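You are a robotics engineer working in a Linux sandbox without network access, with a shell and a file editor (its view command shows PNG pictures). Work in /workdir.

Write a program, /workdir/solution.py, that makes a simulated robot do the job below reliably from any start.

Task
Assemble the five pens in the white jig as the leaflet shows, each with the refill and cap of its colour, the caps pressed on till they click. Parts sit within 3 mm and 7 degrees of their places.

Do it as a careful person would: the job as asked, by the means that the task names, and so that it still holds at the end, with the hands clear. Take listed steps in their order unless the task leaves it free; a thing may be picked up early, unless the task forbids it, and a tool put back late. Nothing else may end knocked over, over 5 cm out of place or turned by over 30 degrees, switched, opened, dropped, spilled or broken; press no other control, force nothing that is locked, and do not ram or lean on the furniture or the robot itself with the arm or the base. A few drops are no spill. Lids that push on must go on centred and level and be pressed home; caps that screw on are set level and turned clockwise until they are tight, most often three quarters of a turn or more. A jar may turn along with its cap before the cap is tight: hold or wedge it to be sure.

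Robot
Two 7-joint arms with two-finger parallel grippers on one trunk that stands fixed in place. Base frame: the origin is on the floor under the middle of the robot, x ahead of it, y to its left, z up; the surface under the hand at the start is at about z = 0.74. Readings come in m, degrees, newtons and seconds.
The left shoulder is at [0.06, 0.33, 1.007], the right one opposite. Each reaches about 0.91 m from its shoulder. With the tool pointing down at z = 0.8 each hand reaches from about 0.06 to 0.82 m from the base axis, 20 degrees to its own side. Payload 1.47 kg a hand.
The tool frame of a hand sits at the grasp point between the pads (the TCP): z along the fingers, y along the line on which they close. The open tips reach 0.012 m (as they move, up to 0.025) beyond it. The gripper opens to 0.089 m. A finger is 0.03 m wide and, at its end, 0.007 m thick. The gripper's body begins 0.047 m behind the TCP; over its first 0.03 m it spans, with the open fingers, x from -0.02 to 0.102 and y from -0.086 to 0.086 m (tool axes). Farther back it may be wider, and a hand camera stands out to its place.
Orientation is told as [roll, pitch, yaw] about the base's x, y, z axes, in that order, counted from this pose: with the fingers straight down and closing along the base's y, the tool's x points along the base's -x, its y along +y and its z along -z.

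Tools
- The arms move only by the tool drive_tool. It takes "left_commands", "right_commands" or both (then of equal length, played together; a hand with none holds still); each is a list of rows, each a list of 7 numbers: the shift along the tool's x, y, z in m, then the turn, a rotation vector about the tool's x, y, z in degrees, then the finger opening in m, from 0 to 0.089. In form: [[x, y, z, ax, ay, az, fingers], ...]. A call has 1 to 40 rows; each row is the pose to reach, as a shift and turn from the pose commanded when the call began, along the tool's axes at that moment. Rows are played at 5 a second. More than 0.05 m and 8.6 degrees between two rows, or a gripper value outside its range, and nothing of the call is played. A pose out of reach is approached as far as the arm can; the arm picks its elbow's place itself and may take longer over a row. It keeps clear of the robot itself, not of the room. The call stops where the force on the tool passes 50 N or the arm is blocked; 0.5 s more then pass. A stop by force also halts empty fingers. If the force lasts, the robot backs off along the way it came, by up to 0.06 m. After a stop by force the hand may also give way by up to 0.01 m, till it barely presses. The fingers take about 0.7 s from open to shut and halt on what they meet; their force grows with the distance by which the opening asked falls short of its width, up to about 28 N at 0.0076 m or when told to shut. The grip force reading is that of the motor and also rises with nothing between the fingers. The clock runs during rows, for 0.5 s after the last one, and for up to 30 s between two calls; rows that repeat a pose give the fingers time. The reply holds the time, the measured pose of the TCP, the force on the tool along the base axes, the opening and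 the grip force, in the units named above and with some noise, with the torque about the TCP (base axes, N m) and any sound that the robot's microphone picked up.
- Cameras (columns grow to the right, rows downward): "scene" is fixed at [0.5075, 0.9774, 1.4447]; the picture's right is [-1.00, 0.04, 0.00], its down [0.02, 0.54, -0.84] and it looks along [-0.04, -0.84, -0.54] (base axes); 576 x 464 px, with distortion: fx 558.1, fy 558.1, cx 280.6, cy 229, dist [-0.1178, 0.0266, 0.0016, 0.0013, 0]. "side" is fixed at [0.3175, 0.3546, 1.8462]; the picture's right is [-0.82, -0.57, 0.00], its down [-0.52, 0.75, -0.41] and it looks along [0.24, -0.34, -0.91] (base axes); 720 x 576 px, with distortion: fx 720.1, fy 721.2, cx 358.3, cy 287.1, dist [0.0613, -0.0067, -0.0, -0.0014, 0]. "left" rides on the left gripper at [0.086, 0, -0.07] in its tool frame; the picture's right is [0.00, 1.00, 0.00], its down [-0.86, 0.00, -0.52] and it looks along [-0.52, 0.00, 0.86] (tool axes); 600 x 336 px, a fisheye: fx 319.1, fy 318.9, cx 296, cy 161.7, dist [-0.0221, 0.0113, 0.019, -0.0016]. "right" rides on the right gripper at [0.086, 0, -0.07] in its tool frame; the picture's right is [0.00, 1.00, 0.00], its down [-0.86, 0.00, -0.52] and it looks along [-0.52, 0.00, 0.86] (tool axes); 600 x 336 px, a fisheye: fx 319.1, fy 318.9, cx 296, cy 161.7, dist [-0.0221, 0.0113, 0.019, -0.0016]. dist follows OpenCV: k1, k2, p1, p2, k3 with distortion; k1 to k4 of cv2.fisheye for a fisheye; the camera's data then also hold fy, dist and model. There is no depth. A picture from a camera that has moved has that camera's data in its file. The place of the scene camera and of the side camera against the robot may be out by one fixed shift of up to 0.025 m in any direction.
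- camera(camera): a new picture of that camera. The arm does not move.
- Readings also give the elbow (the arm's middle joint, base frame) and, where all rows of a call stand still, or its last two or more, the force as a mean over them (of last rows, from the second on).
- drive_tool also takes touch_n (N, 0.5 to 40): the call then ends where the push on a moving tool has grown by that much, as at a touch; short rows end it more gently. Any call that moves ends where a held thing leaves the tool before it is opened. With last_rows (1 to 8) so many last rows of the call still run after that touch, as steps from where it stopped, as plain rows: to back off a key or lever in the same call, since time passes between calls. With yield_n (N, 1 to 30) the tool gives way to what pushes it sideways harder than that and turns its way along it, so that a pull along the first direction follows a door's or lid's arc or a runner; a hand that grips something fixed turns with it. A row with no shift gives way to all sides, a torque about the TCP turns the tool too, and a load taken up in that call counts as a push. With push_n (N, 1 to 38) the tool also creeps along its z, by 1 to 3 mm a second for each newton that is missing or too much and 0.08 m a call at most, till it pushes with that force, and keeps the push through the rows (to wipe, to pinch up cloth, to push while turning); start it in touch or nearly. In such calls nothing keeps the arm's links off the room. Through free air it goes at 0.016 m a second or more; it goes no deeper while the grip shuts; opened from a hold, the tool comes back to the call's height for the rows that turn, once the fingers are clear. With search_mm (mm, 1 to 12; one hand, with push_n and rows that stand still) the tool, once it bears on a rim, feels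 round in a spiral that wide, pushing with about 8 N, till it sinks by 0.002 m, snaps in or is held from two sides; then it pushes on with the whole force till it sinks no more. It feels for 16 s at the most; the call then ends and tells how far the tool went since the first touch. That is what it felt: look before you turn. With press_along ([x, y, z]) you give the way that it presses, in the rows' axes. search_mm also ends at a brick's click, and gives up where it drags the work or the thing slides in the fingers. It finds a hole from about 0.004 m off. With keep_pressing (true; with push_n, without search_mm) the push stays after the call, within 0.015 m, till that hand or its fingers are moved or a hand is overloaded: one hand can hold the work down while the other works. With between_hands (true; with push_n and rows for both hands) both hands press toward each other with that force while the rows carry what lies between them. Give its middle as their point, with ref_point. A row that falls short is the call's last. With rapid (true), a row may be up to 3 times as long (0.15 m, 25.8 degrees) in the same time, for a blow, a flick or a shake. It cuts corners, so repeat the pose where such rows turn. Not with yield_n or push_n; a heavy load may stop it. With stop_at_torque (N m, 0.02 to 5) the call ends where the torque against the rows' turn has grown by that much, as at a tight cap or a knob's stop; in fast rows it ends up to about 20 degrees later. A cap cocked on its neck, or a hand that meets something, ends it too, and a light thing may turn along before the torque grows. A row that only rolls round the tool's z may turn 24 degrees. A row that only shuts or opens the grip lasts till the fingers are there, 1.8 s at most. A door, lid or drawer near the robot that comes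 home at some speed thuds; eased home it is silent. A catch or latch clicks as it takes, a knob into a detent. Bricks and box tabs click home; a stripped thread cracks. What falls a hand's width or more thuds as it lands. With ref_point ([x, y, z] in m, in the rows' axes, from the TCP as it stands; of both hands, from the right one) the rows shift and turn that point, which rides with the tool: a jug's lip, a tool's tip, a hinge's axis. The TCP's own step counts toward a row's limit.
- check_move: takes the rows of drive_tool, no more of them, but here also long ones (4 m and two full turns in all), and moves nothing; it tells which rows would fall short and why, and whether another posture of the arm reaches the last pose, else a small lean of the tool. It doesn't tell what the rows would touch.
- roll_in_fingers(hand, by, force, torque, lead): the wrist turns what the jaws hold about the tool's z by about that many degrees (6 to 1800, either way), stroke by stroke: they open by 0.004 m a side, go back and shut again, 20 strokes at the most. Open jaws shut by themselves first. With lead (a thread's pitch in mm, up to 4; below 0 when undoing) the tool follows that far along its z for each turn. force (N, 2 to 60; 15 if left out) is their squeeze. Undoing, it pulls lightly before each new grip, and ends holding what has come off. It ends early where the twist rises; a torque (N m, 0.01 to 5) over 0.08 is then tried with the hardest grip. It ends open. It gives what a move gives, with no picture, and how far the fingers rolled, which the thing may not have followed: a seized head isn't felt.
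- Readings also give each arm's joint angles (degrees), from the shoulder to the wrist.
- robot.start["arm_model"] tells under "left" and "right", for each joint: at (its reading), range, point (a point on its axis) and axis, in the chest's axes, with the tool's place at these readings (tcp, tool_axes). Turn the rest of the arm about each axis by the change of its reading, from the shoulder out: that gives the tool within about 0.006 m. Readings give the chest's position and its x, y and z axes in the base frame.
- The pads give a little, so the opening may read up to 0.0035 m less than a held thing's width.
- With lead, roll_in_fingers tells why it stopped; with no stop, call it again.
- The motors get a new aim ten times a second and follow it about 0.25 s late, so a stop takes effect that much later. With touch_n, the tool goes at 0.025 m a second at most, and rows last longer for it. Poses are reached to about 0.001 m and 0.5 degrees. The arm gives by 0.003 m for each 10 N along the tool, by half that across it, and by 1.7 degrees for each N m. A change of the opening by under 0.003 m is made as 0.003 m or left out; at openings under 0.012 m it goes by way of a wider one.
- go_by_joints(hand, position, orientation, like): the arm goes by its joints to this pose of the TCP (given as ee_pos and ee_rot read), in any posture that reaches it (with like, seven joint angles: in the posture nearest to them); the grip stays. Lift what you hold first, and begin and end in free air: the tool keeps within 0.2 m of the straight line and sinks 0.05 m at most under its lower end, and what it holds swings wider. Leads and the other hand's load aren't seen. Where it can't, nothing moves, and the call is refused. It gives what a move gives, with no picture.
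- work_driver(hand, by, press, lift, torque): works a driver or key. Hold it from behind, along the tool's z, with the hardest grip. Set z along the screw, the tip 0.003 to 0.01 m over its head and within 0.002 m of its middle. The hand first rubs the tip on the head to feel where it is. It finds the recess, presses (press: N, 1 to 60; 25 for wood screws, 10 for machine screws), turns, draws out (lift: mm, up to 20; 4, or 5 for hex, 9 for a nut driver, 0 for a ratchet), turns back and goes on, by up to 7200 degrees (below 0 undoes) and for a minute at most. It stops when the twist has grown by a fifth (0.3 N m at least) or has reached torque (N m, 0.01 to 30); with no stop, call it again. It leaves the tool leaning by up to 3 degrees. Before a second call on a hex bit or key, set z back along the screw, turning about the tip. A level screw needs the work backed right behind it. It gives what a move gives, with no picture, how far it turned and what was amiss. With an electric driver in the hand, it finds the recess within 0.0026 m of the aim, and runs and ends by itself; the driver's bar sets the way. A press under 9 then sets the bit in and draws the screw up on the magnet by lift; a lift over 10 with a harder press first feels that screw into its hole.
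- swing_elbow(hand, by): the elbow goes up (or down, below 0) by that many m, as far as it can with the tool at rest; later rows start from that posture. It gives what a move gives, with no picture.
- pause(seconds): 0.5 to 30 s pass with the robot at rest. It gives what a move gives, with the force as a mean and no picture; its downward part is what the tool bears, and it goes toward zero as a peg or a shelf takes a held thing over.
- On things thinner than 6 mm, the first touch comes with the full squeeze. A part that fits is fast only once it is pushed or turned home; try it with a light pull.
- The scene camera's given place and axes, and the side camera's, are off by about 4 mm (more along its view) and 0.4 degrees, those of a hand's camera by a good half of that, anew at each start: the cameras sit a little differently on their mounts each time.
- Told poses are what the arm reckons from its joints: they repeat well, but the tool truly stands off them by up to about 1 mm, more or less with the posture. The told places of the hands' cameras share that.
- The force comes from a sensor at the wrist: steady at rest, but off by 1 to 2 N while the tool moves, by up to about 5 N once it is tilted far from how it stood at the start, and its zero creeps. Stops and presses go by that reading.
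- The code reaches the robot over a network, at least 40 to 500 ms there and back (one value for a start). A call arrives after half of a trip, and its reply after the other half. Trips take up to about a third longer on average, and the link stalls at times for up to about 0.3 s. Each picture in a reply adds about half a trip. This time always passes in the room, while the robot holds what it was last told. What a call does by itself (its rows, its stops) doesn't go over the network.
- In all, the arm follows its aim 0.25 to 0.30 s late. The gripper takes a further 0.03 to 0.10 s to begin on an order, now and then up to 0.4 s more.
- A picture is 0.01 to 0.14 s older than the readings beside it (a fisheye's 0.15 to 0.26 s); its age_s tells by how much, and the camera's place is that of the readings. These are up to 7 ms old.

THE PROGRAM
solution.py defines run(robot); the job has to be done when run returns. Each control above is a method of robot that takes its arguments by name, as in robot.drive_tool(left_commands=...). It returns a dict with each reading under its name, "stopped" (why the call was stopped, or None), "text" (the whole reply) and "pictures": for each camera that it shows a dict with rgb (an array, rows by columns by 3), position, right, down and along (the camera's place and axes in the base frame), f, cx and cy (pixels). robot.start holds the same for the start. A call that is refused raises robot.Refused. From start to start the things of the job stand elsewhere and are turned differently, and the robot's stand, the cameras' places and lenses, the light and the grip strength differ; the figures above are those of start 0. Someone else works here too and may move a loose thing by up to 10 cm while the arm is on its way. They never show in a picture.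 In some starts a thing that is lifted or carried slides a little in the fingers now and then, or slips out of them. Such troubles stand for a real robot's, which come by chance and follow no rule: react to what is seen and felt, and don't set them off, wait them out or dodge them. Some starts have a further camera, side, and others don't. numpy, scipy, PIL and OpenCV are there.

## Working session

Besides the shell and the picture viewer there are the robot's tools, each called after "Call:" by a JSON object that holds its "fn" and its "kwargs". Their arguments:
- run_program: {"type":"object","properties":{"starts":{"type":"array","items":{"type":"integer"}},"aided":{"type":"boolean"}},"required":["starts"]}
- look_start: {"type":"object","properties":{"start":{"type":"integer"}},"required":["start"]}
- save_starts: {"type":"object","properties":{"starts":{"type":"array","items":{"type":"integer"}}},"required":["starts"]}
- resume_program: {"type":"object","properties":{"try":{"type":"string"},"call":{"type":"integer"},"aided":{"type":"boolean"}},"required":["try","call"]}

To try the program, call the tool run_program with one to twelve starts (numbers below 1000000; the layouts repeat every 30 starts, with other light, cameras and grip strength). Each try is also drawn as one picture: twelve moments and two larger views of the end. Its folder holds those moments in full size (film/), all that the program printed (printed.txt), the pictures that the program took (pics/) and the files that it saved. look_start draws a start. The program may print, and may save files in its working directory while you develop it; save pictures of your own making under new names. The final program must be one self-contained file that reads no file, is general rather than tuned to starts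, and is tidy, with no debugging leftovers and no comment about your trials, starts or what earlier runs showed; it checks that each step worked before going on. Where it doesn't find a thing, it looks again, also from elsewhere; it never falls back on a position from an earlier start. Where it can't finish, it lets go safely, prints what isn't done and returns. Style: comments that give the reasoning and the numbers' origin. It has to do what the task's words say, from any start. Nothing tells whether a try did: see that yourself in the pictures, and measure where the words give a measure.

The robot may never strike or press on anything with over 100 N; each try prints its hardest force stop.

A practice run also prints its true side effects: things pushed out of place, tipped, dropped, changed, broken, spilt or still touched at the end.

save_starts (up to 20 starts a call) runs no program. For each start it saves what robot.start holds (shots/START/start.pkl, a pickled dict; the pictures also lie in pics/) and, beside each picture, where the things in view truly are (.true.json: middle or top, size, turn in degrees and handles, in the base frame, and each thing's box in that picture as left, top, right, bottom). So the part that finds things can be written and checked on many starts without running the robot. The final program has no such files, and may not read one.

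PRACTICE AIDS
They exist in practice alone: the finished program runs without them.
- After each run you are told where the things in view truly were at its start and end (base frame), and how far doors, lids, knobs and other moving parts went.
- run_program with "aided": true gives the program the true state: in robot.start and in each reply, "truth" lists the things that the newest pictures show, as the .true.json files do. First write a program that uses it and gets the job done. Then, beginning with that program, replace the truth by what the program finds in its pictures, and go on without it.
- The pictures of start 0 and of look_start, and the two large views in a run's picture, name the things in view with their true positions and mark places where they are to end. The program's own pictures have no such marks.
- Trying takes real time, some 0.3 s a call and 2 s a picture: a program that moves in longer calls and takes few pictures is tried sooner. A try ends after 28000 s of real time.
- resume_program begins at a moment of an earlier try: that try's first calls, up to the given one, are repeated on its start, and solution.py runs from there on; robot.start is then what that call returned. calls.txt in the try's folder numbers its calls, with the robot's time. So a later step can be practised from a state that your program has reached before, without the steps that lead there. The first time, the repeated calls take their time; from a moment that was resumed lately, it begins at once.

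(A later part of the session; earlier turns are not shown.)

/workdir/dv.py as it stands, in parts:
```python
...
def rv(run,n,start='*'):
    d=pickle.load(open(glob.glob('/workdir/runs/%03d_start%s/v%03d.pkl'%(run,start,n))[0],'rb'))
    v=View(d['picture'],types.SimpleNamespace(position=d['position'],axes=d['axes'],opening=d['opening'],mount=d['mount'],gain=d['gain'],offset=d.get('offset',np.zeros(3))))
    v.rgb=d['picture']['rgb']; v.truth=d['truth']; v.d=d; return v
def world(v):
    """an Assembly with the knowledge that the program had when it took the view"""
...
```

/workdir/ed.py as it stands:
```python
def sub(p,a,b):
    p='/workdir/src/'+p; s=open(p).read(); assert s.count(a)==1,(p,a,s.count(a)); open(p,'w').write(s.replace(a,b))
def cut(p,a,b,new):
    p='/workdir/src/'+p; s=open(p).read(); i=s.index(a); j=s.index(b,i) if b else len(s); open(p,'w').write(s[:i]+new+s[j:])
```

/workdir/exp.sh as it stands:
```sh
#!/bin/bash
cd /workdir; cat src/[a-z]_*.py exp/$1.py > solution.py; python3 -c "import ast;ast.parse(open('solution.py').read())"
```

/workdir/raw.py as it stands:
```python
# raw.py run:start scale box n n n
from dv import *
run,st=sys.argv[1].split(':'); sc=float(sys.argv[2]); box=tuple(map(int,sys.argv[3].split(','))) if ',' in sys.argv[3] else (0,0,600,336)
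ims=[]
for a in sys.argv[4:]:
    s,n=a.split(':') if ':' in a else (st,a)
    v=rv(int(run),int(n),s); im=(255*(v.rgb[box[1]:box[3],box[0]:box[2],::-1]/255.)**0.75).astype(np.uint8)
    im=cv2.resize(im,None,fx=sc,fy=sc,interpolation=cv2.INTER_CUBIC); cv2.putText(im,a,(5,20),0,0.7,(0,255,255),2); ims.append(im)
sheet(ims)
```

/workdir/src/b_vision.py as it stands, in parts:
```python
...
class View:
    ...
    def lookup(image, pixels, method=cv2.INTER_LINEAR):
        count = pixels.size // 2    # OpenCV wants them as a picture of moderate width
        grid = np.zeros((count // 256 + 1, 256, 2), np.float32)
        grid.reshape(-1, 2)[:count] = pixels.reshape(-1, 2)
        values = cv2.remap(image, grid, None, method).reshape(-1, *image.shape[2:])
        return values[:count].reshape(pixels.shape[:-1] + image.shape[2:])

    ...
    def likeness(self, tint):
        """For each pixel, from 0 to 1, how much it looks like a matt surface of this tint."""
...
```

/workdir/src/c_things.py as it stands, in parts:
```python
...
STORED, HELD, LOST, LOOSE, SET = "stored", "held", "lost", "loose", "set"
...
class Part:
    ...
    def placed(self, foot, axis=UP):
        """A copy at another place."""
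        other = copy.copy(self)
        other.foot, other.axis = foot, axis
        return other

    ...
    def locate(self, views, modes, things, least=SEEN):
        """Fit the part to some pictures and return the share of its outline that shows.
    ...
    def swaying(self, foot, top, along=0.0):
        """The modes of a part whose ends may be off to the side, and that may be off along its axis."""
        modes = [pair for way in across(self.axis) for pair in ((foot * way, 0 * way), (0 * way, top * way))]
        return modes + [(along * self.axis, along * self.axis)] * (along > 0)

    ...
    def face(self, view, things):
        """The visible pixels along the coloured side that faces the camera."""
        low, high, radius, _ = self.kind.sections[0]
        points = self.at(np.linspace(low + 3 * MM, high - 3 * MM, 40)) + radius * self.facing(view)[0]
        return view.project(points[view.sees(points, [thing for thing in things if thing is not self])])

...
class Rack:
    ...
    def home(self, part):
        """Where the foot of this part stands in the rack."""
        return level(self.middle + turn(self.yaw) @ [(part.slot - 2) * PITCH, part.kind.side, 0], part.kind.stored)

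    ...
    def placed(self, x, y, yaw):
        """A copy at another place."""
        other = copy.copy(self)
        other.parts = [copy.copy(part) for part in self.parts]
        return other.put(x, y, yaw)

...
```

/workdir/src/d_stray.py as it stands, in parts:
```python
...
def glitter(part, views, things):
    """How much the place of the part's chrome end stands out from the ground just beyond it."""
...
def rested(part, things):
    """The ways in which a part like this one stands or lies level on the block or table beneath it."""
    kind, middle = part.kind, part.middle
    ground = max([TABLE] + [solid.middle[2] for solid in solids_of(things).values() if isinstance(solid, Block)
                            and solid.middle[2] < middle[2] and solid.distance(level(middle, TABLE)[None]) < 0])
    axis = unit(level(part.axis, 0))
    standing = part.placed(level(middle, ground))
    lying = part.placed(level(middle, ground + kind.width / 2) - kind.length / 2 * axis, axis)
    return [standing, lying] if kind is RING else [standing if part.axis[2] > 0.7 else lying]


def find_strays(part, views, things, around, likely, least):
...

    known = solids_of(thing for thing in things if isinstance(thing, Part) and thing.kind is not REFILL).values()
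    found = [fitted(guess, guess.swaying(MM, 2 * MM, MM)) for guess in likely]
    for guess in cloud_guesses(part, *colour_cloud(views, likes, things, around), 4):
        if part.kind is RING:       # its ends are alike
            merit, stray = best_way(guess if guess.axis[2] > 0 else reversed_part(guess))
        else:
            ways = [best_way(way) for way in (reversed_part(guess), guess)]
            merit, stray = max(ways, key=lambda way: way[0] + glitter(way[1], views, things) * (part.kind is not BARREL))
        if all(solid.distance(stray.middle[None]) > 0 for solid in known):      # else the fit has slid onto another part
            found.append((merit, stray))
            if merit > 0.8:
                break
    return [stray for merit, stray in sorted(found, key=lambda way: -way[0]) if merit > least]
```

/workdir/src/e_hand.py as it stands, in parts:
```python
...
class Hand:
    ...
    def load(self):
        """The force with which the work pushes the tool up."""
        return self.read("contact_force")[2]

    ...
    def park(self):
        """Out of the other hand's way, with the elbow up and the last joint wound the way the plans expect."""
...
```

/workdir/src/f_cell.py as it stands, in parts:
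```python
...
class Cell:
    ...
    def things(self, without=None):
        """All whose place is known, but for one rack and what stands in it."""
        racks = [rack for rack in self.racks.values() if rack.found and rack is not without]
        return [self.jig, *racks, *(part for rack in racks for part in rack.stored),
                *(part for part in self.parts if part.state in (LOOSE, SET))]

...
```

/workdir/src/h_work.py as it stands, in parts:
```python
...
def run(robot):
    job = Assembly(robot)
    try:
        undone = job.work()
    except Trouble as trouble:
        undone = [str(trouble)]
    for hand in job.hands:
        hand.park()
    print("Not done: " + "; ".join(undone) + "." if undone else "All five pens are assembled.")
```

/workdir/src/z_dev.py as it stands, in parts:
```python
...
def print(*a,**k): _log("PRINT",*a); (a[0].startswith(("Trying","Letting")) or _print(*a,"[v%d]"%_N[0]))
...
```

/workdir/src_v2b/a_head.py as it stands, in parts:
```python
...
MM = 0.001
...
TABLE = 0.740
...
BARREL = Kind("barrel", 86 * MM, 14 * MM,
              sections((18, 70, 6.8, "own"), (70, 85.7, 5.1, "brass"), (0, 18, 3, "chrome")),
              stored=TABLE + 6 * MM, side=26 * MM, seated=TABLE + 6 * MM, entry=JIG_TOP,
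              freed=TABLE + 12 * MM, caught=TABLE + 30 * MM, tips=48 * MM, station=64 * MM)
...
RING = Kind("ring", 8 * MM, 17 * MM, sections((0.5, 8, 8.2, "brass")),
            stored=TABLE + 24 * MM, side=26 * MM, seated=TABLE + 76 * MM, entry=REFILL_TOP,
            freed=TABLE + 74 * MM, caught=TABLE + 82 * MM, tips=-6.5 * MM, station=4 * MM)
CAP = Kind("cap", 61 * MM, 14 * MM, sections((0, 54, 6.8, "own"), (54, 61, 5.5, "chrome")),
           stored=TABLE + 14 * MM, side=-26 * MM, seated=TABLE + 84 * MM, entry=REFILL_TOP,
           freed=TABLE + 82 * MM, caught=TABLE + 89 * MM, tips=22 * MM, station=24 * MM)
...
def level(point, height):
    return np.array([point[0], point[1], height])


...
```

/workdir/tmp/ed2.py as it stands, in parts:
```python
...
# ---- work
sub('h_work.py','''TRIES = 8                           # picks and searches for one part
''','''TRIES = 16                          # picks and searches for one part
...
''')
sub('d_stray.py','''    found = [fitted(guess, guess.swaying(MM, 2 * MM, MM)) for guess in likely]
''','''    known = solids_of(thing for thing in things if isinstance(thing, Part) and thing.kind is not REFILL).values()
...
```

```bash
cd /workdir && cat tmp/fs.py; grep -n "strays 189" -A8 runs/020_start10/log.txt | cut -c1-220; python3 tmp/fs.py 20:10 189 cap 4 2>&1 | cut -c1-200 | tail -30
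```

```text
# fs.py run:start n kind pen : replay the finder verbosely
import sys; sys.path.insert(0,'/workdir')
import dv
from dv import *
run,st=sys.argv[1].split(':'); n=int(sys.argv[2]); V=[rv(int(run),n+i,st) for i in range(4)]; c=world(V[0])
p=[p for p in c.parts if p.kind.name==sys.argv[3] and p.pen==int(sys.argv[4])-1][0]; p.state=LOST
around=np.mean([v.position for v in V],axis=0); O=level(c.jig.middle,TABLE); things=c.things()
likes=[v.likeness(p.tint) for v in V]
corner,cloud=colour_cloud(V,likes,things,around); print('cells',(cloud>0).sum())
for g in cloud_guesses(p,corner,cloud.copy(),4): print('guess',np.round((g.middle-O)*1000),g.axis.round(2))
L=Part.locate
def l(s,v,m,t,**k):
    r=L(s,v,m,t,**k); f=[vv.lookup(li,s.face(vv,things)) for vv,li in zip(V,likes)]
    l.n+=1
    if l.n%2==0: print('  fit',len(m),np.round((s.middle-O)*1000),s.axis.round(2),'sup %.2f'%r,[(len(x),round(float(x.mean()),2)) for x in f if len(x)])
    return r
l.n=0; Part.locate=l
for s in find_strays(p,V,things,around,[],0): print('found',np.round((s.middle-O)*1000),s.axis.round(2))
sheet([np.dstack([np.uint8(255*li)]*3)//2+v.rgb[...,::-1]//2 for li,v in zip(likes,V)],W=1200)
856:1526.0 strays 189 ['the cap of pen 4[lost mid [ 0.5239 -0.1724  0.7845] ax [0. 0. 1.]]', 'the cap of pen 4[lost mid [ 0.5429 -0.1868  0.761 ] ax [ 0.8 -0.6  0. ]]'] (11.9s)
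857-1541.7      . dr 6 {} [0.5241, -0.1721, 0.8704] [-0.2, 0.0, 9.0] F [0.2, -1.0, 0.0] op 0.0889 J [  45   12  -27  120    7   49 -175]  
858-1541.7    look 193 right [ 0.5241 -0.1721  0.8704] [-0.2, 0.0, 9.0]
859-1544.7      . dr 6 {} [0.5245, -0.1725, 0.935] [0.2, 0.2, 9.0] F [0.4, -1.0, -0.3] op 0.0889 J [  45    6  -27  115    4   59 -173]  
860-1549.1      . dr 17 {} [0.5236, -0.1728, 0.8701] [0.1, 0.1, -81.3] F [0.4, -0.7, -0.1] op 0.0889 J [ 49  12 -32 121   9  49 -86]  
861-1549.1    look 194 right [ 0.5236 -0.1728  0.8701] [0.1, 0.1, -81.3]
862-1551.9      . dr 6 {} [0.5237, -0.1723, 0.9351] [0.1, 0.1, -81.3] F [0.1, -1.0, -0.4] op 0.0889 J [ 49   6 -32 116   4  59 -83]  
863-1556.1      . dr 16 {} [0.5233, -0.1728, 0.8694] [0.1, 0.0, -171.2] F [0.4, -1.0, 0.0] op 0.0889 J [ 55  13 -37 121  10  49   2]  
864-1556.1    look 195 right [ 0.5233 -0.1728  0.8694] [0.1, 0.0, -171.2]
cells 699
guess [   9. -113.   10.] [ 0.15  0.43 -0.89]
guess [ -11. -206.   23.] [ 0.79 -0.31  0.52]
guess [  -8. -113.   12.] [-0.82  0.31 -0.47]
guess [-152. -270.   19.] [-0.58 -0.54 -0.61]
  fit 2 [   7. -113.   30.] [0. 0. 1.] sup 0.29 [(39, 0.4), (40, 0.99), (39, 0.8), (39, 0.62)]
  fit 5 [  13. -113.    5.] [-0.15 -0.44  0.89] sup 0.40 [(26, 0.65), (23, 0.95), (15, 0.71), (25, 0.99)]
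  fit 4 [   9. -103.    7.] [ 0.47  0.88 -0.  ] sup 0.28 [(22, 0.2), (22, 0.36), (18, 0.26), (21, 0.32)]
  fit 5 [  13. -112.    2.] [ 0.11  0.42 -0.9 ] sup 0.41 [(26, 0.31), (27, 0.97), (19, 0.61), (24, 0.92)]
  fit 4 [  -1. -213.   21.] [-0.79  0.62 -0.  ] sup 0.36 [(32, 0.49), (36, 0.51), (35, 0.63), (30, 0.81)]
  fit 5 [  -5. -209.   15.] [-0.71  0.54  0.46] sup 0.42 [(22, 0.75), (32, 0.71), (31, 0.76), (17, 0.99)]
  fit 4 [   5. -218.   21.] [ 0.79 -0.62  0.  ] sup 0.44 [(31, 0.47), (37, 0.51), (36, 0.63), (31, 0.8)]
  fit 5 [   6. -217.    8.] [ 0.74 -0.53 -0.42] sup 0.56 [(17, 0.69), (26, 0.64), (26, 0.77), (12, 0.99)]
  fit 4 [  -0. -112.   12.] [ 0.98 -0.21 -0.  ] sup 0.35 [(40, 0.7), (40, 0.86), (33, 0.59), (40, 0.7)]
  fit 5 [  -1. -111.   15.] [ 0.84 -0.24  0.48] sup 0.40 [(40, 0.73), (38, 0.86), (25, 0.63), (40, 0.84)]
  fit 4 [ -11. -109.   12.] [-0.97  0.23  0.  ] sup 0.35 [(40, 0.71), (40, 0.75), (28, 0.64), (40, 0.65)]
  fit 5 [  -5. -110.   13.] [-0.88  0.22 -0.42] sup 0.40 [(40, 0.69), (40, 0.91), (28, 0.6), (40, 0.83)]
  fit 4 [   8. -214.   21.] [ 0.89 -0.45  0.  ] sup 0.34 [(36, 0.4), (40, 0.49), (40, 0.76), (37, 0.66)]
  fit 5 [   9. -214.   23.] [ 0.9  -0.43  0.08] sup 0.29 [(37, 0.38), (40, 0.48), (40, 0.72), (40, 0.54)]
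  fit 4 [   0. -210.   21.] [-0.89  0.46 -0.  ] sup 0.29 [(35, 0.43), (40, 0.51), (40, 0.78), (36, 0.72)]
  fit 5 [   0. -213.   31.] [-0.96  0.28  0.09] sup 0.24 [(40, 0.33), (40, 0.16), (40, 0.7), (40, 0.62)]
found [  -5. -209.   15.] [-0.71  0.54  0.46]
found [   7. -113.   30.] [0. 0. 1.]
```

```bash
cd /workdir && cat > tmp/t6.py <<'E'
import sys; sys.path.insert(0,'/workdir')
from dv import *
V=[rv(20,189+i,'10') for i in range(4)]; c=world(V[0])
p=[p for p in c.parts if p.kind.name=='cap' and p.pen==3][0]; p.state=LOST
O=level(c.jig.middle,TABLE); things=c.things()
print('home',np.round((p.rack.home(p)-O)*1000))
g=p.placed(p.rack.home(p)); m=g.swaying(MM,2*MM,MM)
print(g.locate(V,m,things,least=0),g.axis,np.round((g.middle-O)*1000))
print(g.locate(V,0.4*np.array(m),things,least=0),g.axis)
print([v.lookup(v.likeness(p.tint),g.face(v,things)).round(1) for v in V])
E
python3 tmp/t6.py; sed -n 835,857p runs/020_start10/log.txt | cut -c1-200; python3 raw.py 20:10 1 - 189 190 191 192
```

```text
home [  -1. -216.   14.]
0.17006425219926197 [ 0.01630481 -0.0127018   0.99978639] [   2. -216.   44.]
0.166065715409659 [ 0.01635849 -0.01291454  0.99978278]
[array([0.3, 0.4, 0.5, 0.6, 0.7, 0.8, 0.8, 0.9, 0.9, 1. , 1. , 1. , 1. , 1. , 1. , 1. , 0.9, 0.9, 0.8, 0.6, 0.5, 0.3, 0.2, 0.1, 0. , 0. , 0. , 0. , 0. , 0. , 0. , 0. , 0. , 0. , 0. , 0. , 0. , 0. ,
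       0. , 0. ], dtype=float32), array([0. , 0.1, 0.1, 0.2, 0.3, 0.4, 0.4, 0.4, 0.5, 0.5, 0.5, 0.5, 0.6, 0.6, 0.7, 0.7, 0.8, 0.8, 0.9, 0.9, 0.8, 0.8, 0.7, 0.6, 0.5, 0.4, 0.2, 0.1, 0. , 0. , 0. , 0. , 0. , 0. , 0. , 0. , 0. , 0. ,
       0. , 0. ], dtype=float32), array([0.8, 0.9, 0.9, 1. , 1. , 1. , 1. , 1. , 1. , 1. , 1. , 1. , 1. , 1. , 1. , 1. , 1. , 1. , 1. , 1. , 1. , 1. , 1. , 1. , 1. , 1. , 1. , 1. , 1. , 1. , 1. , 0.9, 0.8, 0.7, 0.7, 0.7, 0.7, 0.7,
       0.6, 0.5], dtype=float32), array([1. , 1. , 1. , 1. , 1. , 1. , 1. , 1. , 1. , 1. , 1. , 1. , 1. , 1. , 1. , 1. , 0.9, 0.8, 0.8, 0.9, 0.8, 0.8, 0.8, 0.9, 1. , 1. , 1. , 1. , 1. , 1. , 1. , 1. , 1. , 1. , 1. , 1. , 1. , 1. ,
       1. , 1. ], dtype=float32)]
1491.2      . dr 3 {} [0.5373, -0.1846, 0.8558] [0.1, 0.1, 35.8] F [0.1, -0.9, -0.1] op 0.0239 J [ 86  63 -89 114  65  79 119]  
1495.0    drive dr 14 {'touch_n': 4} [0.5369, -0.1868, 0.7999] [0.1, 0.1, 35.8] F [0.5, -0.9, -0.1] op 0.0239 J [ 84  66 -82 116  70  73 117]  
1495.0    look 188 right [ 0.5369 -0.1868  0.7999] [0.1, 0.1, 35.8]
1495.0    locate the cap of pen 4 0.92 dfoot [-0.1 -0.   0. ] dtop [ 0.5 -0.1 -0. ] tilt 0.8 
1497.2      . dr 1 {} [0.5369, -0.1868, 0.8] [0.1, 0.1, 35.8] F [0.5, -1.1, 0.0] op 0.0143 J [ 84  65 -82 116  70  73 117]  
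1497.2 pick the cap of pen 4 -> None Hold(foot [-0.4  0.  46. ] lean 0.6 side -0.0 st 37) (0.5s)
1500.6      . dr 12 {} [0.5369, -0.1863, 0.9568] [0.0, 0.0, 35.9] F [0.3, -1.3, -0.2] op 0.0143 J [ 87  57 -99 107  56  88 123]  
1506.3    drive dr 24 {} [0.4959, -0.1384, 0.9556] [-0.1, -0.3, -162.1] F [0.4, -1.1, 0.0] op 0.0325 J [104  25 -90 115  28  68 -15]  thud
1506.3 FORCED DROP the cap of pen 4 7 24
1507.7      . dr 1 {} [0.496, -0.1384, 0.9557] [0.0, -0.3, -162.1] F [0.4, -1.3, 0.0] op 0.0 J [104  26 -90 115  28  68 -15]  
1507.7 TROUBLE the cap of pen 4 has slipped out of the fingers
1507.7 
1511.9      . dr 16 {} [0.4962, -0.1386, 0.98] [-0.2, 0.2, 104.0] F [0.3, -1.0, 0.1] op 0.0889 J [ 101   47 -100  110   46   83   66]  
1511.9    look 189 right [ 0.4962 -0.1386  0.98  ] [-0.2, 0.2, 104.0]
1516.5      . dr 15 {} [0.4959, -0.1383, 0.9798] [-0.1, -0.2, -166.4] F [0.3, -1.0, 0.3] op 0.0889 J [106  26 -93 112  28  72 -11]  
1516.5    look 190 right [ 0.4959 -0.1383  0.9798] [-0.1, -0.2, -166.4]
1521.4      . dr 16 {} [0.4961, -0.1383, 0.9801] [0.0, 0.1, -76.1] F [0.3, -1.2, -0.1] op 0.0889 J [103   5 -81 114   5  66 -84]  
1521.4    look 191 right [ 0.4961 -0.1383  0.9801] [0.0, 0.1, -76.1]
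1526.0      . dr 15 {} [0.4957, -0.1383, 0.9797] [-0.1, -0.2, 13.4] F [0.3, -1.1, 0.2] op 0.0889 J [  91    2  -68  114    2   65 -171]  
1526.0    look 192 right [ 0.4957 -0.1383  0.9797] [-0.1, -0.2, 13.4]
1526.0 follow -> True [ 0.4566 -0.2123 35.9779] (1.0s)
1526.0 strays 189 ['the cap of pen 4[lost mid [ 0.5239 -0.1724  0.7845] ax [0. 0. 1.]]', 'the cap of pen 4[lost mid [ 0.5429 -0.1868  0.761 ] ax [ 0.8 -0.6  0. ]]'] (11.9s)
1541.7      . dr 6 {} [0.5241, -0.1721, 0.8704] [-0.2, 0.0, 9.0] F [0.2, -1.0, 0.0] op 0.0889 J [  45   12  -27  120    7   49 -175]  
```

View /workdir/tmp/a.png

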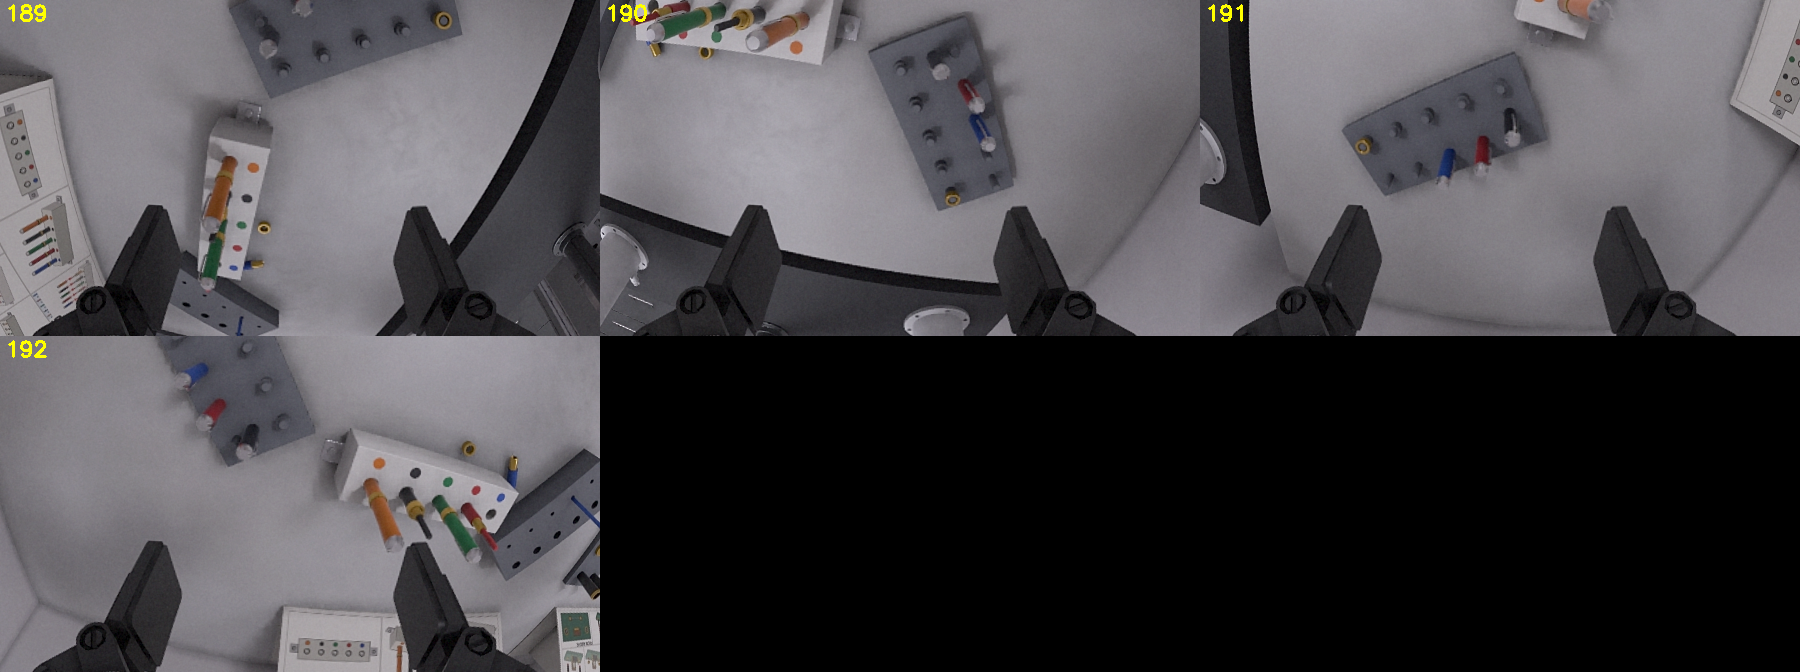

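```bash
cd /workdir && python3 - <<'E'
from ed import *
sub('d_stray.py','''    return [standing, lying] if kind is RING else [standing if part.axis[2] > 0.7 else lying]
''','''    return [standing, lying] if kind in (RING, CAP) else [standing if part.axis[2] > 0.7 else lying]
''')
sub('d_stray.py','''            merit, stray = max(ways, key=lambda way: way[0] + glitter(way[1], views, things) * (part.kind is not BARREL))
''','''            by_chrome = part.kind is not BARREL     # its brass neck tells its ends apart
            merit, stray = max(ways, key=lambda way: way[0] + by_chrome * glitter(way[1], views, things))
''')
sub('h_work.py','''    for hand in job.hands:
        hand.park()
    print(''','''    for hand in job.hands:
        try:
            hand.park()
        except Trouble as trouble:
            undone.append(f"the {hand.name} hand is not parked, as {trouble}")
    print(''')
E
./exp.sh e3;  python3 tmp/fs.py 20:10 189 cap 4 2>&1 | grep found; awk 'length>120{print FILENAME": "FNR": "length}' src/[a-h]_*.py; cat tmp/dr.py tmp/fin.py; python3 - <<'E'
import glob,json
for s in range(30):
    f=glob.glob('/workdir/shots/%d/pics/*side*.true.json'%s) or glob.glob('/workdir/shots/%d/pics/*scene*.true.json'%s)
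    if not f: continue
    T=json.load(open(f[0])); T=T if isinstance(T,list) else T.get('things',T)
    for t in T:
        if 'jig' in t['name']: print(s,t.get('centre') or t.get('top'),t.get('yaw'),end=' | ')
E
```

```text
found [ -14. -203.   44.] [0. 0. 1.]
found [   7. -113.   30.] [-0. -0.  1.]
found [   3. -111.   35.] [0. 0. 1.]
found [   1. -212.   44.] [ 0. -0.  1.]
src/d_stray.py: 136: 121
import glob,re,sys,numpy as np,pickle
for d in sorted(glob.glob('runs/%03d_start*'%int(sys.argv[1]))):
    L=open(d+'/log.txt').read().split('\n'); j=pickle.load(open(d+'/v020.pkl','rb'))['jig']; out=[]
    for i,l in enumerate(L):
        if 'slipped out' in l and 'TROUBLE' in l:
            forced=any('FORCED' in x for x in L[i-3:i]); name=l.split()[3]
            for x in L[i:]:
                if ' seek ' in x:
                    m=re.search(r'\[(\w+) mid \[(.*?)\] ax \[(.*?)\]',x); p=np.array(m[2].split(),float); a=np.array(m[3].split(),float)
                    out.append('%s%s %s(%d,%d,%d)%s'%('' if forced else '*',name,m[1][:2],*((p-[j[0],j[1],0.74])*1000),'^' if abs(a[2])>.9 else '/' if abs(a[2])>.15 else '')); break
    print(d[9:],' | '.join(out))
# final truth per pen from the last views that list it: barrel tilt, ring offset, extrapolated cap offset
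import glob,pickle,sys,numpy as np
for d in sorted(glob.glob('/workdir/runs/%03d_start*'%int(sys.argv[1]))):
    V=sorted(glob.glob(d+'/v*.pkl')); last={}
    for f in V[-25:]:
        x=pickle.load(open(f,'rb')); j=x['jig']; jx=round((j[0]-0.038)/0.05)*0.05+0.038; jy=round(j[1],2)
        for t in x['truth'] or []:
            if 'centre' not in t: continue
            c=np.array(t['centre']); k=2-round((c[1]-jy)/0.04)
            if abs(c[0]-jx)<0.01 and 0<=k<5: last[k,t['name'].split()[-1]]=((c-[jx,jy+(2-k)*0.04,0.74])*1000,t['tilt'])
    s=''
    for k in range(5):
        b=last.get((k,'barrel')); r=last.get((k,'ring')); c=last.get((k,'cap'))
        if b and r: e=b[0]+(r[0]-b[0])*(115-49)/(80-49); s+=' | t%.1f r(%.1f,%.1f) c(%.1f,%.1f)'%(b[1],*r[0][:2],*e[:2])
        if c: s+=' C(%.1f,%.1f,%.1f)'%tuple(c[0])
    print(d[18:],s)
```

```bash
cd /workdir && sed -n 136p src/d_stray.py; python3 - <<'E'
from ed import *
sub('d_stray.py',"      # else the fit has slid onto another part","  # else the fit has slid onto another part")
E
./exp.sh e3; ls shots | head -40 | tr '\n' ' '; ls shots/0 shots/0/pics; python3 - <<'E'
import glob,json
for s in range(30):
    for f in glob.glob('/workdir/shots/%d/**/*.true.json'%s,recursive=True):
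        T=json.load(open(f)); T=T if isinstance(T,list) else list(T.values())[0]
        J=[t for t in T if isinstance(t,dict) and 'jig' in t.get('name','')]
        if J: print(s,J[0].get('centre') or J[0].get('top'),J[0].get('yaw'),end=' | '); break
E
```

```text
        if all(solid.distance(stray.middle[None]) > 0 for solid in known):      # else the fit has slid onto another part
0 1 10 11 12 13 14 15 16 17 18 19 2 20 21 22 23 24 25 26 27 28 29 3 4 5 6 7 8 9 shots/0:
pics
start.pkl

shots/0/pics:
000_left.json
000_left.png
000_left.true.json
000_right.json
000_right.png
000_right.true.json
000_scene.json
000_scene.png
000_scene.true.json
000_side.json
000_side.png
000_side.true.jsonTraceback (most recent call last):
  File "<stdin>", line 5, in <module>
TypeError: 'float' object is not iterable
```

```bash
cd /workdir && head -c 900 shots/0/pics/000_scene.true.json; python3 - <<'E'
import glob,json
print()
for s in range(30):
    for f in glob.glob('/workdir/shots/%d/pics/*.true.json'%s):
        T=json.load(open(f)); T=[v for v in T.values() if isinstance(v,list) and v and isinstance(v[0],dict)]
        J=[t for L in T for t in L if 'barrel' in t.get('name','') ]
        J2=[t for L in T for t in L if 'jig' in t.get('name','') ]
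        if J2: print(s,J2[0].get('centre') or J2[0].get('top'),J2[0].get('yaw'),end=' | '); break
E
for d in runs/0*_start*; do f=$d/v020.pkl; [ -f $f ] && echo $d; done | wc -l
```

```text
{"time_s": 0.0, "things": [{"name": "pen barrel", "centre": [0.666, 0.277, 0.789], "size": [0.014, 0.014, 0.086], "yaw": -78.0, "tilt": 0, "foot_top_z": [0.746, 0.832], "box": [161, 311, 172, 339]}, {"name": "pen refill", "centre": [0.599, 0.208, 0.795], "size": [0.006, 0.006, 0.098], "yaw": -78.0, "tilt": 1, "foot_top_z": [0.746, 0.844], "box": [204, 279, 210, 310]}, {"name": "centre ring", "centre": [0.508, -0.201, 0.768], "size": [0.017, 0.017, 0.008], "yaw": -92.0, "tilt": 0, "foot_top_z": [0.764, 0.772], "box": [253, 196, 260, 202]}, {"name": "pen barrel", "centre": [0.549, 0.251, 0.789], "size": [0.014, 0.014, 0.086], "yaw": -78.0, "tilt": 0, "foot_top_z": [0.746, 0.832], "box": [230, 298, 240, 327]}, {"name": "pen refill", "centre": [0.717, 0.234, 0.795], "size": [0.006, 0.006, 0.098], "yaw": -78.0, "tilt": 1, "foot_top_z": [0.746, 0.844], "box": [135, 290, 144, 318]}, {"name": "c
43
```

```bash
cd /workdir && python3 - <<'E'
import glob,json,pickle
seen={}
for d in sorted(glob.glob('/workdir/runs/0*_start*')):
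    s=int(d.split('start')[1])
    try:
        j=pickle.load(open(d+'/v020.pkl','rb')); seen.setdefault(s%30,[]).append(d.split('/')[-1][:3]); seen[s%30,'j']=[round(float(x),3) for x in j['jig']]
    except Exception as e: pass
for s in range(30): print(s,seen.get((s,'j')),seen.get(s))
T=json.load(open('shots/0/pics/000_scene.true.json')); print({t['name'] for t in T['things']}, T.keys())
E
du -sh runs; df -h /workdir | tail -1
```

```text
0 [0.637, -0.02, 0.124] ['011', '012', '013', '014', '016', '019']
1 [0.637, 0.081, 0.089] ['014', '016', '018', '019']
2 [0.587, 0.03, 0.84] ['016', '017', '019', '022']
3 [0.588, -0.02, 0.415] ['016', '017', '018', '019']
4 [0.638, -0.07, 0.205] ['016', '018', '019']
5 [0.538, -0.02, 0.623] ['016', '018', '019']
6 [0.538, -0.02, 0.286] ['016', '020']
7 [0.638, -0.12, 0.286] ['016', '020', '022']
8 [0.538, -0.07, 0.369] ['020']
9 [0.537, 0.031, 0.383] ['020', '022']
10 [0.537, 0.03, 0.007] ['020']
11 [0.538, 0.081, -0.145] ['020', '022']
12 [0.538, -0.121, 0.267] ['020']
13 [0.637, 0.031, 0.306] ['016', '020', '022']
14 None None
15 None None
16 None None
17 [0.688, -0.021, -0.087] ['016']
18 None None
19 None None
20 None None
21 None None
22 None None
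23 None None
24 [0.538, 0.03, 0.241] ['022']
25 None None
26 [0.638, -0.069, 0.178] ['016']
27 None None
28 [0.688, -0.07, -0.223] ['016']
29 None None
{'pen refill', 'pen barrel', 'pen cap', 'centre ring'} dict_keys(['time_s', 'things'])
5.3G	runs
/dev/vda        252G  6.9G   75G   9% /
```

Call:
{"fn": "run_program", "kwargs": {"starts": [17,28,14,15,16,18,19,20], "aided": true}}

```text
start 17: the program ran to its end; ended at 2611 s after 1230 calls; force stops 0; side effects: none; picture: runs/023_start17/film.png
truly, at the start (base frame, m): pen barrel middle [0.731, 0.231, 0.789], turned -81.0 degrees; pen refill middle [0.661, 0.166, 0.795], turned -81.0 degrees; centre ring middle [0.533, -0.127, 0.768], turned -119.0 degrees; pen barrel middle [0.613, 0.212, 0.789], turned -81.0 degrees; pen refill middle [0.78, 0.186, 0.795], turned -81.0 degrees; centre ring middle [0.569, -0.146, 0.768], turned -119.0 degrees; pen barrel middle [0.771, 0.238, 0.789], turned -81.0 degrees; pen refill middle [0.701, 0.172, 0.795], turned -81.0 degrees; centre ring middle [0.604, -0.165, 0.768], turned -119.0 degrees; pen barrel middle [0.652, 0.218, 0.789], turned -81.0 degrees; pen refill middle [0.622, 0.159, 0.795], turned -81.0 degrees; centre ring middle [0.639, -0.184, 0.768], turned -119.0 degrees; pen barrel middle [0.692, 0.225, 0.789], turned -81.0 degrees; pen refill middle [0.741, 0.179, 0.795], turned -81.0 degrees; centre ring middle [0.674, -0.204, 0.768], turned -119.0 degrees; pen cap middle [0.58, -0.212, 0.784], turned -119.0 degrees
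truly, at the end (base frame, m): pen barrel middle [0.688, 0.06, 0.789], turned -91.0 degrees; pen refill middle [0.687, 0.06, 0.813], turned -89.0 degrees; centre ring middle [0.688, 0.06, 0.82], turned -88.0 degrees; pen barrel middle [0.688, 0.02, 0.789], turned -91.0 degrees; pen refill middle [0.688, 0.02, 0.813], turned -92.0 degrees; centre ring middle [0.688, 0.02, 0.82], turned -61.0 degrees; pen barrel middle [0.688, -0.02, 0.789], turned -89.0 degrees; pen refill middle [0.689, -0.02, 0.813], turned -85.0 degrees; centre ring middle [0.689, -0.02, 0.82], turned -175.0 degrees; pen barrel middle [0.688, -0.059, 0.789], turned 74.0 degrees; pen refill middle [0.689, -0.059, 0.813], turned -7.0 degrees; centre ring middle [0.688, -0.059, 0.82], turned -170.0 degrees; pen barrel middle [0.688, -0.099, 0.789], turned -112.0 degrees; pen refill middle [0.689, -0.099, 0.813], turned -91.0 degrees; centre ring middle [0.689, -0.099, 0.82], turned -165.0 degrees; pen cap middle [0.689, 0.06, 0.855], turned -89.0 degrees
Looking again: the rack of the barrels is lost again. [v18]
Not done: pen 3 does not stand true. [v407]

start 28: the program ran to its end; ended at 1237 s after 634 calls; force stops 0; side effects: none; picture: runs/023_start28/film.png
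truly, at the start (base frame, m): pen barrel middle [0.681, 0.198, 0.789], turned -65.0 degrees; pen refill middle [0.631, 0.116, 0.795], turned -65.0 degrees; centre ring middle [0.601, -0.277, 0.768], turned -77.0 degrees; pen barrel middle [0.572, 0.147, 0.789], turned -65.0 degrees; pen refill middle [0.74, 0.167, 0.795], turned -65.0 degrees; centre ring middle [0.64, -0.268, 0.768], turned -77.0 degrees; pen barrel middle [0.717, 0.214, 0.789], turned -65.0 degrees; pen refill middle [0.667, 0.133, 0.795], turned -65.0 degrees; centre ring middle [0.679, -0.259, 0.768], turned -77.0 degrees; pen barrel middle [0.608, 0.164, 0.789], turned -65.0 degrees; pen refill middle [0.594, 0.099, 0.795], turned -65.0 degrees; centre ring middle [0.718, -0.25, 0.768], turned -77.0 degrees; pen barrel middle [0.644, 0.181, 0.789], turned -65.0 degrees; pen refill middle [0.704, 0.15, 0.795], turned -65.0 degrees; centre ring middle [0.757, -0.241, 0.768], turned -77.0 degrees; pen cap middle [0.692, -0.31, 0.784], turned -77.0 degrees
truly, at the end (base frame, m): pen barrel middle [0.688, 0.01, 0.789], turned -82.0 degrees; pen refill middle [0.688, 0.01, 0.813], turned -58.0 degrees; centre ring middle [0.689, 0.01, 0.82], turned -82.0 degrees; pen barrel middle [0.688, -0.029, 0.789], turned -51.0 degrees; pen refill middle [0.689, -0.03, 0.813], turned -63.0 degrees; centre ring middle [0.688, -0.03, 0.82], turned -51.0 degrees; pen barrel middle [0.688, -0.07, 0.789], turned -75.0 degrees; pen refill middle [0.688, -0.07, 0.813], turned -48.0 degrees; centre ring middle [0.688, -0.07, 0.82], turned -104.0 degrees; pen barrel middle [0.688, -0.11, 0.789], turned -84.0 degrees; pen refill middle [0.689, -0.11, 0.813], turned -67.0 degrees; centre ring middle [0.688,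 -0.109, 0.82], turned -107.0 degrees; pen barrel middle [0.688, -0.15, 0.789], turned -80.0 degrees; pen refill middle [0.688, -0.15, 0.813], turned -110.0 degrees; centre ring middle [0.688, -0.15, 0.82], turned -102.0 degrees; pen cap middle [0.69, 0.01, 0.855], turned -91.0 degrees
All five pens are assembled. [v181]

start 14: the program ran to its end; ended at 1978 s after 969 calls; force stops 0; side effects: none; picture: runs/023_start14/film.png
truly, at the start (base frame, m): pen barrel middle [0.591, 0.388, 0.789], turned -80.0 degrees; pen refill middle [0.522, 0.322, 0.795], turned -80.0 degrees; centre ring middle [0.497, -0.084, 0.768], turned -123.0 degrees; pen barrel middle [0.473, 0.368, 0.789], turned -80.0 degrees; pen refill middle [0.64, 0.342, 0.795], turned -80.0 degrees; centre ring middle [0.53, -0.106, 0.768], turned -123.0 degrees; pen barrel middle [0.631, 0.395, 0.789], turned -80.0 degrees; pen refill middle [0.561, 0.329, 0.795], turned -80.0 degrees; centre ring middle [0.564, -0.127, 0.768], turned -123.0 degrees; pen barrel middle [0.512, 0.374, 0.789], turned -80.0 degrees; pen refill middle [0.482, 0.315, 0.795], turned -80.0 degrees; centre ring middle [0.598, -0.149, 0.768], turned -123.0 degrees; pen barrel middle [0.552, 0.381, 0.789], turned -80.0 degrees; pen refill middle [0.601, 0.336, 0.795], turned -80.0 degrees; centre ring middle [0.631, -0.17, 0.768], turned -123.0 degrees; pen cap middle [0.537, -0.172, 0.784], turned -123.0 degrees
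truly, at the end (base frame, m): pen barrel middle [0.538, 0.16, 0.789], turned -138.0 degrees; pen refill middle [0.538, 0.16, 0.813], turned -132.0 degrees; centre ring middle [0.538, 0.16, 0.82], turned -52.0 degrees; pen barrel middle [0.538, 0.121, 0.789], turned -87.0 degrees; pen refill middle [0.538, 0.12, 0.813], turned -104.0 degrees; centre ring middle [0.538, 0.12, 0.82], turned -87.0 degrees; pen barrel middle [0.538, 0.08, 0.789], turned 85.0 degrees; pen refill middle [0.538, 0.08, 0.813], turned -110.0 degrees; centre ring middle [0.538, 0.08, 0.82], turned 175.0 degrees; pen barrel middle [0.538, 0.041, 0.789], turned -100.0 degrees; pen refill middle [0.538, 0.04, 0.813], turned -102.0 degrees; centre ring middle [0.538, 0.04, 0.82], turned -172.0 degrees; pen barrel middle [0.538, 0.0, 0.789], turned -112.0 degrees; pen refill middle [0.538, 0.0, 0.813], turned -101.0 degrees; centre ring middle [0.538, 0.0, 0.82], turned -173.0 degrees; pen cap middle [0.54, 0.16, 0.855], turned -89.0 degrees
Not done: pen 4 does not stand true. [v269]

start 15: the program ran to its end; ended at 2460 s after 1013 calls; force stops 0; side effects: none; picture: runs/023_start15/film.png
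truly, at the start (base frame, m): pen barrel middle [0.631, 0.168, 0.789], turned -68.0 degrees; pen refill middle [0.576, 0.089, 0.795], turned -68.0 degrees; centre ring middle [0.503, -0.318, 0.768], turned -81.0 degrees; pen barrel middle [0.519, 0.124, 0.789], turned -68.0 degrees; pen refill middle [0.688, 0.134, 0.795], turned -68.0 degrees; centre ring middle [0.543, -0.312, 0.768], turned -81.0 degrees; pen barrel middle [0.668, 0.183, 0.789], turned -68.0 degrees; pen refill middle [0.613, 0.104, 0.795], turned -68.0 degrees; centre ring middle [0.583, -0.306, 0.768], turned -81.0 degrees; pen barrel middle [0.556, 0.139, 0.789], turned -68.0 degrees; pen refill middle [0.539, 0.075, 0.795], turned -68.0 degrees; centre ring middle [0.622, -0.299, 0.768], turned -81.0 degrees; pen barrel middle [0.593, 0.153, 0.789], turned -68.0 degrees; pen refill middle [0.651, 0.119, 0.795], turned -68.0 degrees; centre ring middle [0.662, -0.293, 0.768], turned -81.0 degrees; pen cap middle [0.592, -0.357, 0.784], turned -81.0 degrees
truly, at the end (base frame, m): pen barrel middle [0.588, 0.01, 0.789], turned -64.0 degrees; pen refill middle [0.589, 0.01, 0.813], turned -26.0 degrees; centre ring middle [0.588, 0.011, 0.82], turned -56.0 degrees; pen barrel middle [0.588, -0.03, 0.789], turned -63.0 degrees; pen refill middle [0.588, -0.03, 0.813], turned -93.0 degrees; centre ring middle [0.588, -0.03, 0.82], turned -106.0 degrees; pen barrel middle [0.588, -0.07, 0.789], turned -102.0 degrees; pen refill middle [0.588, -0.069, 0.813], turned -79.0 degrees; centre ring middle [0.588, -0.07, 0.82], turned -107.0 degrees; pen barrel middle [0.588, -0.109, 0.789], turned -105.0 degrees; pen refill middle [0.589, -0.11, 0.813], turned 45.0 degrees; centre ring middle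 [0.588, -0.109, 0.82], turned 121.0 degrees; pen barrel middle [0.588, -0.15, 0.789], turned -96.0 degrees; pen refill middle [0.589, -0.149, 0.813], turned -66.0 degrees; centre ring middle [0.588, -0.15, 0.82], turned -76.0 degrees; pen cap middle [0.59, 0.01, 0.855], turned -90.0 degrees
All five pens are assembled. [v310]

start 16: the program ran to its end; ended at 1632 s after 785 calls; force stops 0; side effects: none; picture: runs/023_start16/film.png
truly, at the start (base frame, m): pen barrel middle [0.591, 0.209, 0.789], turned -95.0 degrees; pen refill middle [0.507, 0.162, 0.795], turned -95.0 degrees; centre ring middle [0.582, -0.194, 0.768], turned -127.0 degrees; pen barrel middle [0.471, 0.219, 0.789], turned -95.0 degrees; pen refill middle [0.627, 0.152, 0.795], turned -95.0 degrees; centre ring middle [0.614, -0.218, 0.768], turned -127.0 degrees; pen barrel middle [0.631, 0.205, 0.789], turned -95.0 degrees; pen refill middle [0.547, 0.159, 0.795], turned -95.0 degrees; centre ring middle [0.646, -0.242, 0.768], turned -127.0 degrees; pen barrel middle [0.511, 0.215, 0.789], turned -95.0 degrees; pen refill middle [0.467, 0.166, 0.795], turned -95.0 degrees; centre ring middle [0.678, -0.266, 0.768], turned -127.0 degrees; pen barrel middle [0.551, 0.212, 0.789], turned -95.0 degrees; pen refill middle [0.588, 0.156, 0.795], turned -95.0 degrees; centre ring middle [0.71, -0.29, 0.768], turned -127.0 degrees; pen cap middle [0.616, -0.284, 0.784], turned -127.0 degrees
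truly, at the end (base frame, m): pen barrel middle [0.638, 0.06, 0.789], turned -113.0 degrees; pen refill middle [0.638, 0.06, 0.813], turned 99.0 degrees; centre ring middle [0.638, 0.06, 0.82], turned -92.0 degrees; pen barrel middle [0.638, 0.02, 0.789], turned -104.0 degrees; pen refill middle [0.639, 0.02, 0.813], turned -104.0 degrees; centre ring middle [0.638, 0.02, 0.82], turned 173.0 degrees; pen barrel middle [0.638, -0.02, 0.789], turned -118.0 degrees; pen refill middle [0.638, -0.02, 0.813], turned -125.0 degrees; centre ring middle [0.638, -0.02, 0.82], turned -176.0 degrees; pen barrel middle [0.638, -0.06, 0.789], turned -99.0 degrees; pen refill middle [0.639, -0.06, 0.813], turned -91.0 degrees; centre ring middle [0.638, -0.06, 0.82], turned -167.0 degrees; pen barrel middle [0.638, -0.1, 0.789], turned 147.0 degrees; pen refill middle [0.638, -0.1, 0.813], turned -153.0 degrees; centre ring middle [0.638, -0.1, 0.82], turned 145.0 degrees; pen cap middle [0.64, 0.06, 0.855], turned -90.0 degrees
All five pens are assembled. [v209]

start 18: the program ran to its end; ended at 2528 s after 1120 calls; force stops 0; side effects: none; picture: runs/023_start18/film.png
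truly, at the start (base frame, m): pen barrel middle [0.495, 0.281, 0.789], turned -97.0 degrees; pen refill middle [0.41, 0.239, 0.795], turned -97.0 degrees; centre ring middle [0.484, -0.112, 0.768], turned -118.0 degrees; pen barrel middle [0.376, 0.296, 0.789], turned -97.0 degrees; pen refill middle [0.529, 0.224, 0.795], turned -97.0 degrees; centre ring middle [0.519, -0.131, 0.768], turned -118.0 degrees; pen barrel middle [0.535, 0.276, 0.789], turned -97.0 degrees; pen refill middle [0.449, 0.234, 0.795], turned -97.0 degrees; centre ring middle [0.554, -0.15, 0.768], turned -118.0 degrees; pen barrel middle [0.416, 0.291, 0.789], turned -97.0 degrees; pen refill middle [0.37, 0.244, 0.795], turned -97.0 degrees; centre ring middle [0.59, -0.169, 0.768], turned -118.0 degrees; pen barrel middle [0.456, 0.286, 0.789], turned -97.0 degrees; pen refill middle [0.49, 0.228, 0.795], turned -97.0 degrees; centre ring middle [0.625, -0.187, 0.768], turned -118.0 degrees; pen cap middle [0.531, -0.197, 0.784], turned -118.0 degrees
truly, at the end (base frame, m): pen barrel middle [0.538, 0.11, 0.789], turned -92.0 degrees; pen refill middle [0.538, 0.11, 0.813], turned 81.0 degrees; centre ring middle [0.538, 0.109, 0.82], turned -3.0 degrees; pen barrel middle [0.538, 0.07, 0.789], turned -109.0 degrees; pen refill middle [0.538, 0.07, 0.813], turned -123.0 degrees; centre ring middle [0.538, 0.07, 0.82], turned 173.0 degrees; pen barrel middle [0.538, 0.03, 0.789], turned 25.0 degrees; pen refill middle [0.538, 0.03, 0.813], turned -122.0 degrees; centre ring middle [0.538, 0.03, 0.82], turned -176.0 degrees; pen barrel middle [0.538, -0.01, 0.789], turned -120.0 degrees; pen refill middle [0.538, -0.01, 0.813], turned -146.0 degrees; centre ring middle [0.538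, -0.01, 0.82], turned 113.0 degrees; pen barrel middle [0.538, -0.05, 0.789], turned -169.0 degrees; pen refill middle [0.538, -0.051, 0.813], turned 177.0 degrees; centre ring middle [0.538, -0.051, 0.82], turned 123.0 degrees; pen cap middle [0.539, 0.11, 0.855], turned -89.0 degrees
Not done: pen 2 does not stand true. [v314]

start 19: the program ran to its end; ended at 1524 s after 774 calls; force stops 0; side effects: none; picture: runs/023_start19/film.png
truly, at the start (base frame, m): pen barrel middle [0.743, 0.189, 0.789], turned -109.0 degrees; pen refill middle [0.65, 0.166, 0.795], turned -109.0 degrees; centre ring middle [0.536, -0.253, 0.768], turned -102.0 degrees; pen barrel middle [0.629, 0.229, 0.789], turned -109.0 degrees; pen refill middle [0.763, 0.126, 0.795], turned -109.0 degrees; centre ring middle [0.575, -0.262, 0.768], turned -102.0 degrees; pen barrel middle [0.781, 0.176, 0.789], turned -109.0 degrees; pen refill middle [0.688, 0.152, 0.795], turned -109.0 degrees; centre ring middle [0.614, -0.271, 0.768], turned -102.0 degrees; pen barrel middle [0.667, 0.216, 0.789], turned -109.0 degrees; pen refill middle [0.612, 0.179, 0.795], turned -109.0 degrees; centre ring middle [0.653, -0.279, 0.768], turned -102.0 degrees; pen barrel middle [0.705, 0.203, 0.789], turned -109.0 degrees; pen refill middle [0.726, 0.139, 0.795], turned -109.0 degrees; centre ring middle [0.692, -0.288, 0.768], turned -102.0 degrees; pen cap middle [0.605, -0.322, 0.784], turned -102.0 degrees
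truly, at the end (base frame, m): pen barrel middle [0.638, 0.01, 0.789], turned -142.0 degrees; pen refill middle [0.638, 0.01, 0.813], turned -139.0 degrees; centre ring middle [0.637, 0.01, 0.82], turned -112.0 degrees; pen barrel middle [0.638, -0.03, 0.789], turned -100.0 degrees; pen refill middle [0.638, -0.03, 0.813], turned -133.0 degrees; centre ring middle [0.638, -0.03, 0.82], turned -102.0 degrees; pen barrel middle [0.638, -0.07, 0.789], turned 179.0 degrees; pen refill middle [0.638, -0.07, 0.813], turned -117.0 degrees; centre ring middle [0.638, -0.07, 0.82], turned -157.0 degrees; pen barrel middle [0.638, -0.109, 0.789], turned -126.0 degrees; pen refill middle [0.638, -0.11, 0.813], turned -128.0 degrees; centre ring middle [0.638, -0.11, 0.82], turned -94.0 degrees; pen barrel middle [0.638, -0.15, 0.789], turned -134.0 degrees; pen refill middle [0.638, -0.15, 0.813], turned -135.0 degrees; centre ring middle [0.637, -0.15, 0.82], turned -72.0 degrees; pen cap middle [0.639, 0.01, 0.855], turned -89.0 degrees
All five pens are assembled. [v206]

start 20: the program ran to its end; ended at 1531 s after 623 calls; force stops 0; side effects: none; picture: runs/023_start20/film.png
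truly, at the start (base frame, m): pen barrel middle [0.75, 0.155, 0.789], turned -94.0 degrees; pen refill middle [0.667, 0.107, 0.795], turned -94.0 degrees; centre ring middle [0.541, -0.252, 0.768], turned -98.0 degrees; pen barrel middle [0.631, 0.163, 0.789], turned -94.0 degrees; pen refill middle [0.787, 0.099, 0.795], turned -94.0 degrees; centre ring middle [0.581, -0.257, 0.768], turned -98.0 degrees; pen barrel middle [0.79, 0.152, 0.789], turned -94.0 degrees; pen refill middle [0.707, 0.105, 0.795], turned -94.0 degrees; centre ring middle [0.62, -0.263, 0.768], turned -98.0 degrees; pen barrel middle [0.67, 0.16, 0.789], turned -94.0 degrees; pen refill middle [0.627, 0.11, 0.795], turned -94.0 degrees; centre ring middle [0.66, -0.268, 0.768], turned -98.0 degrees; pen barrel middle [0.71, 0.158, 0.789], turned -94.0 degrees; pen refill middle [0.748, 0.102, 0.795], turned -94.0 degrees; centre ring middle [0.7, -0.273, 0.768], turned -98.0 degrees; pen cap middle [0.615, -0.314, 0.784], turned -98.0 degrees
truly, at the end (base frame, m): pen barrel middle [0.638, 0.01, 0.789], turned -43.0 degrees; pen refill middle [0.638, 0.011, 0.813], turned -79.0 degrees; centre ring middle [0.638, 0.011, 0.82], turned -97.0 degrees; pen barrel middle [0.639, -0.03, 0.789], turned -107.0 degrees; pen refill middle [0.639, -0.03, 0.813], turned -131.0 degrees; centre ring middle [0.638, -0.03, 0.82], turned -107.0 degrees; pen barrel middle [0.638, -0.07, 0.789], turned -174.0 degrees; pen refill middle [0.638, -0.07, 0.813], turned -146.0 degrees; centre ring middle [0.638, -0.07, 0.82], turned -139.0 degrees; pen barrel middle [0.638, -0.11, 0.789], turned -112.0 degrees; pen refill middle [0.639, -0.11, 0.813], turned -54.0 degrees; centre ring middle [0.638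, -0.11, 0.82], turned -101.0 degrees; pen barrel middle [0.638, -0.149, 0.789], turned -118.0 degrees; pen refill middle [0.639, -0.149, 0.813], turned -117.0 degrees; centre ring middle [0.639, -0.149, 0.82], turned -116.0 degrees; pen cap middle [0.639, 0.011, 0.855], turned -90.0 degrees
All five pens are assembled. [v165]
```

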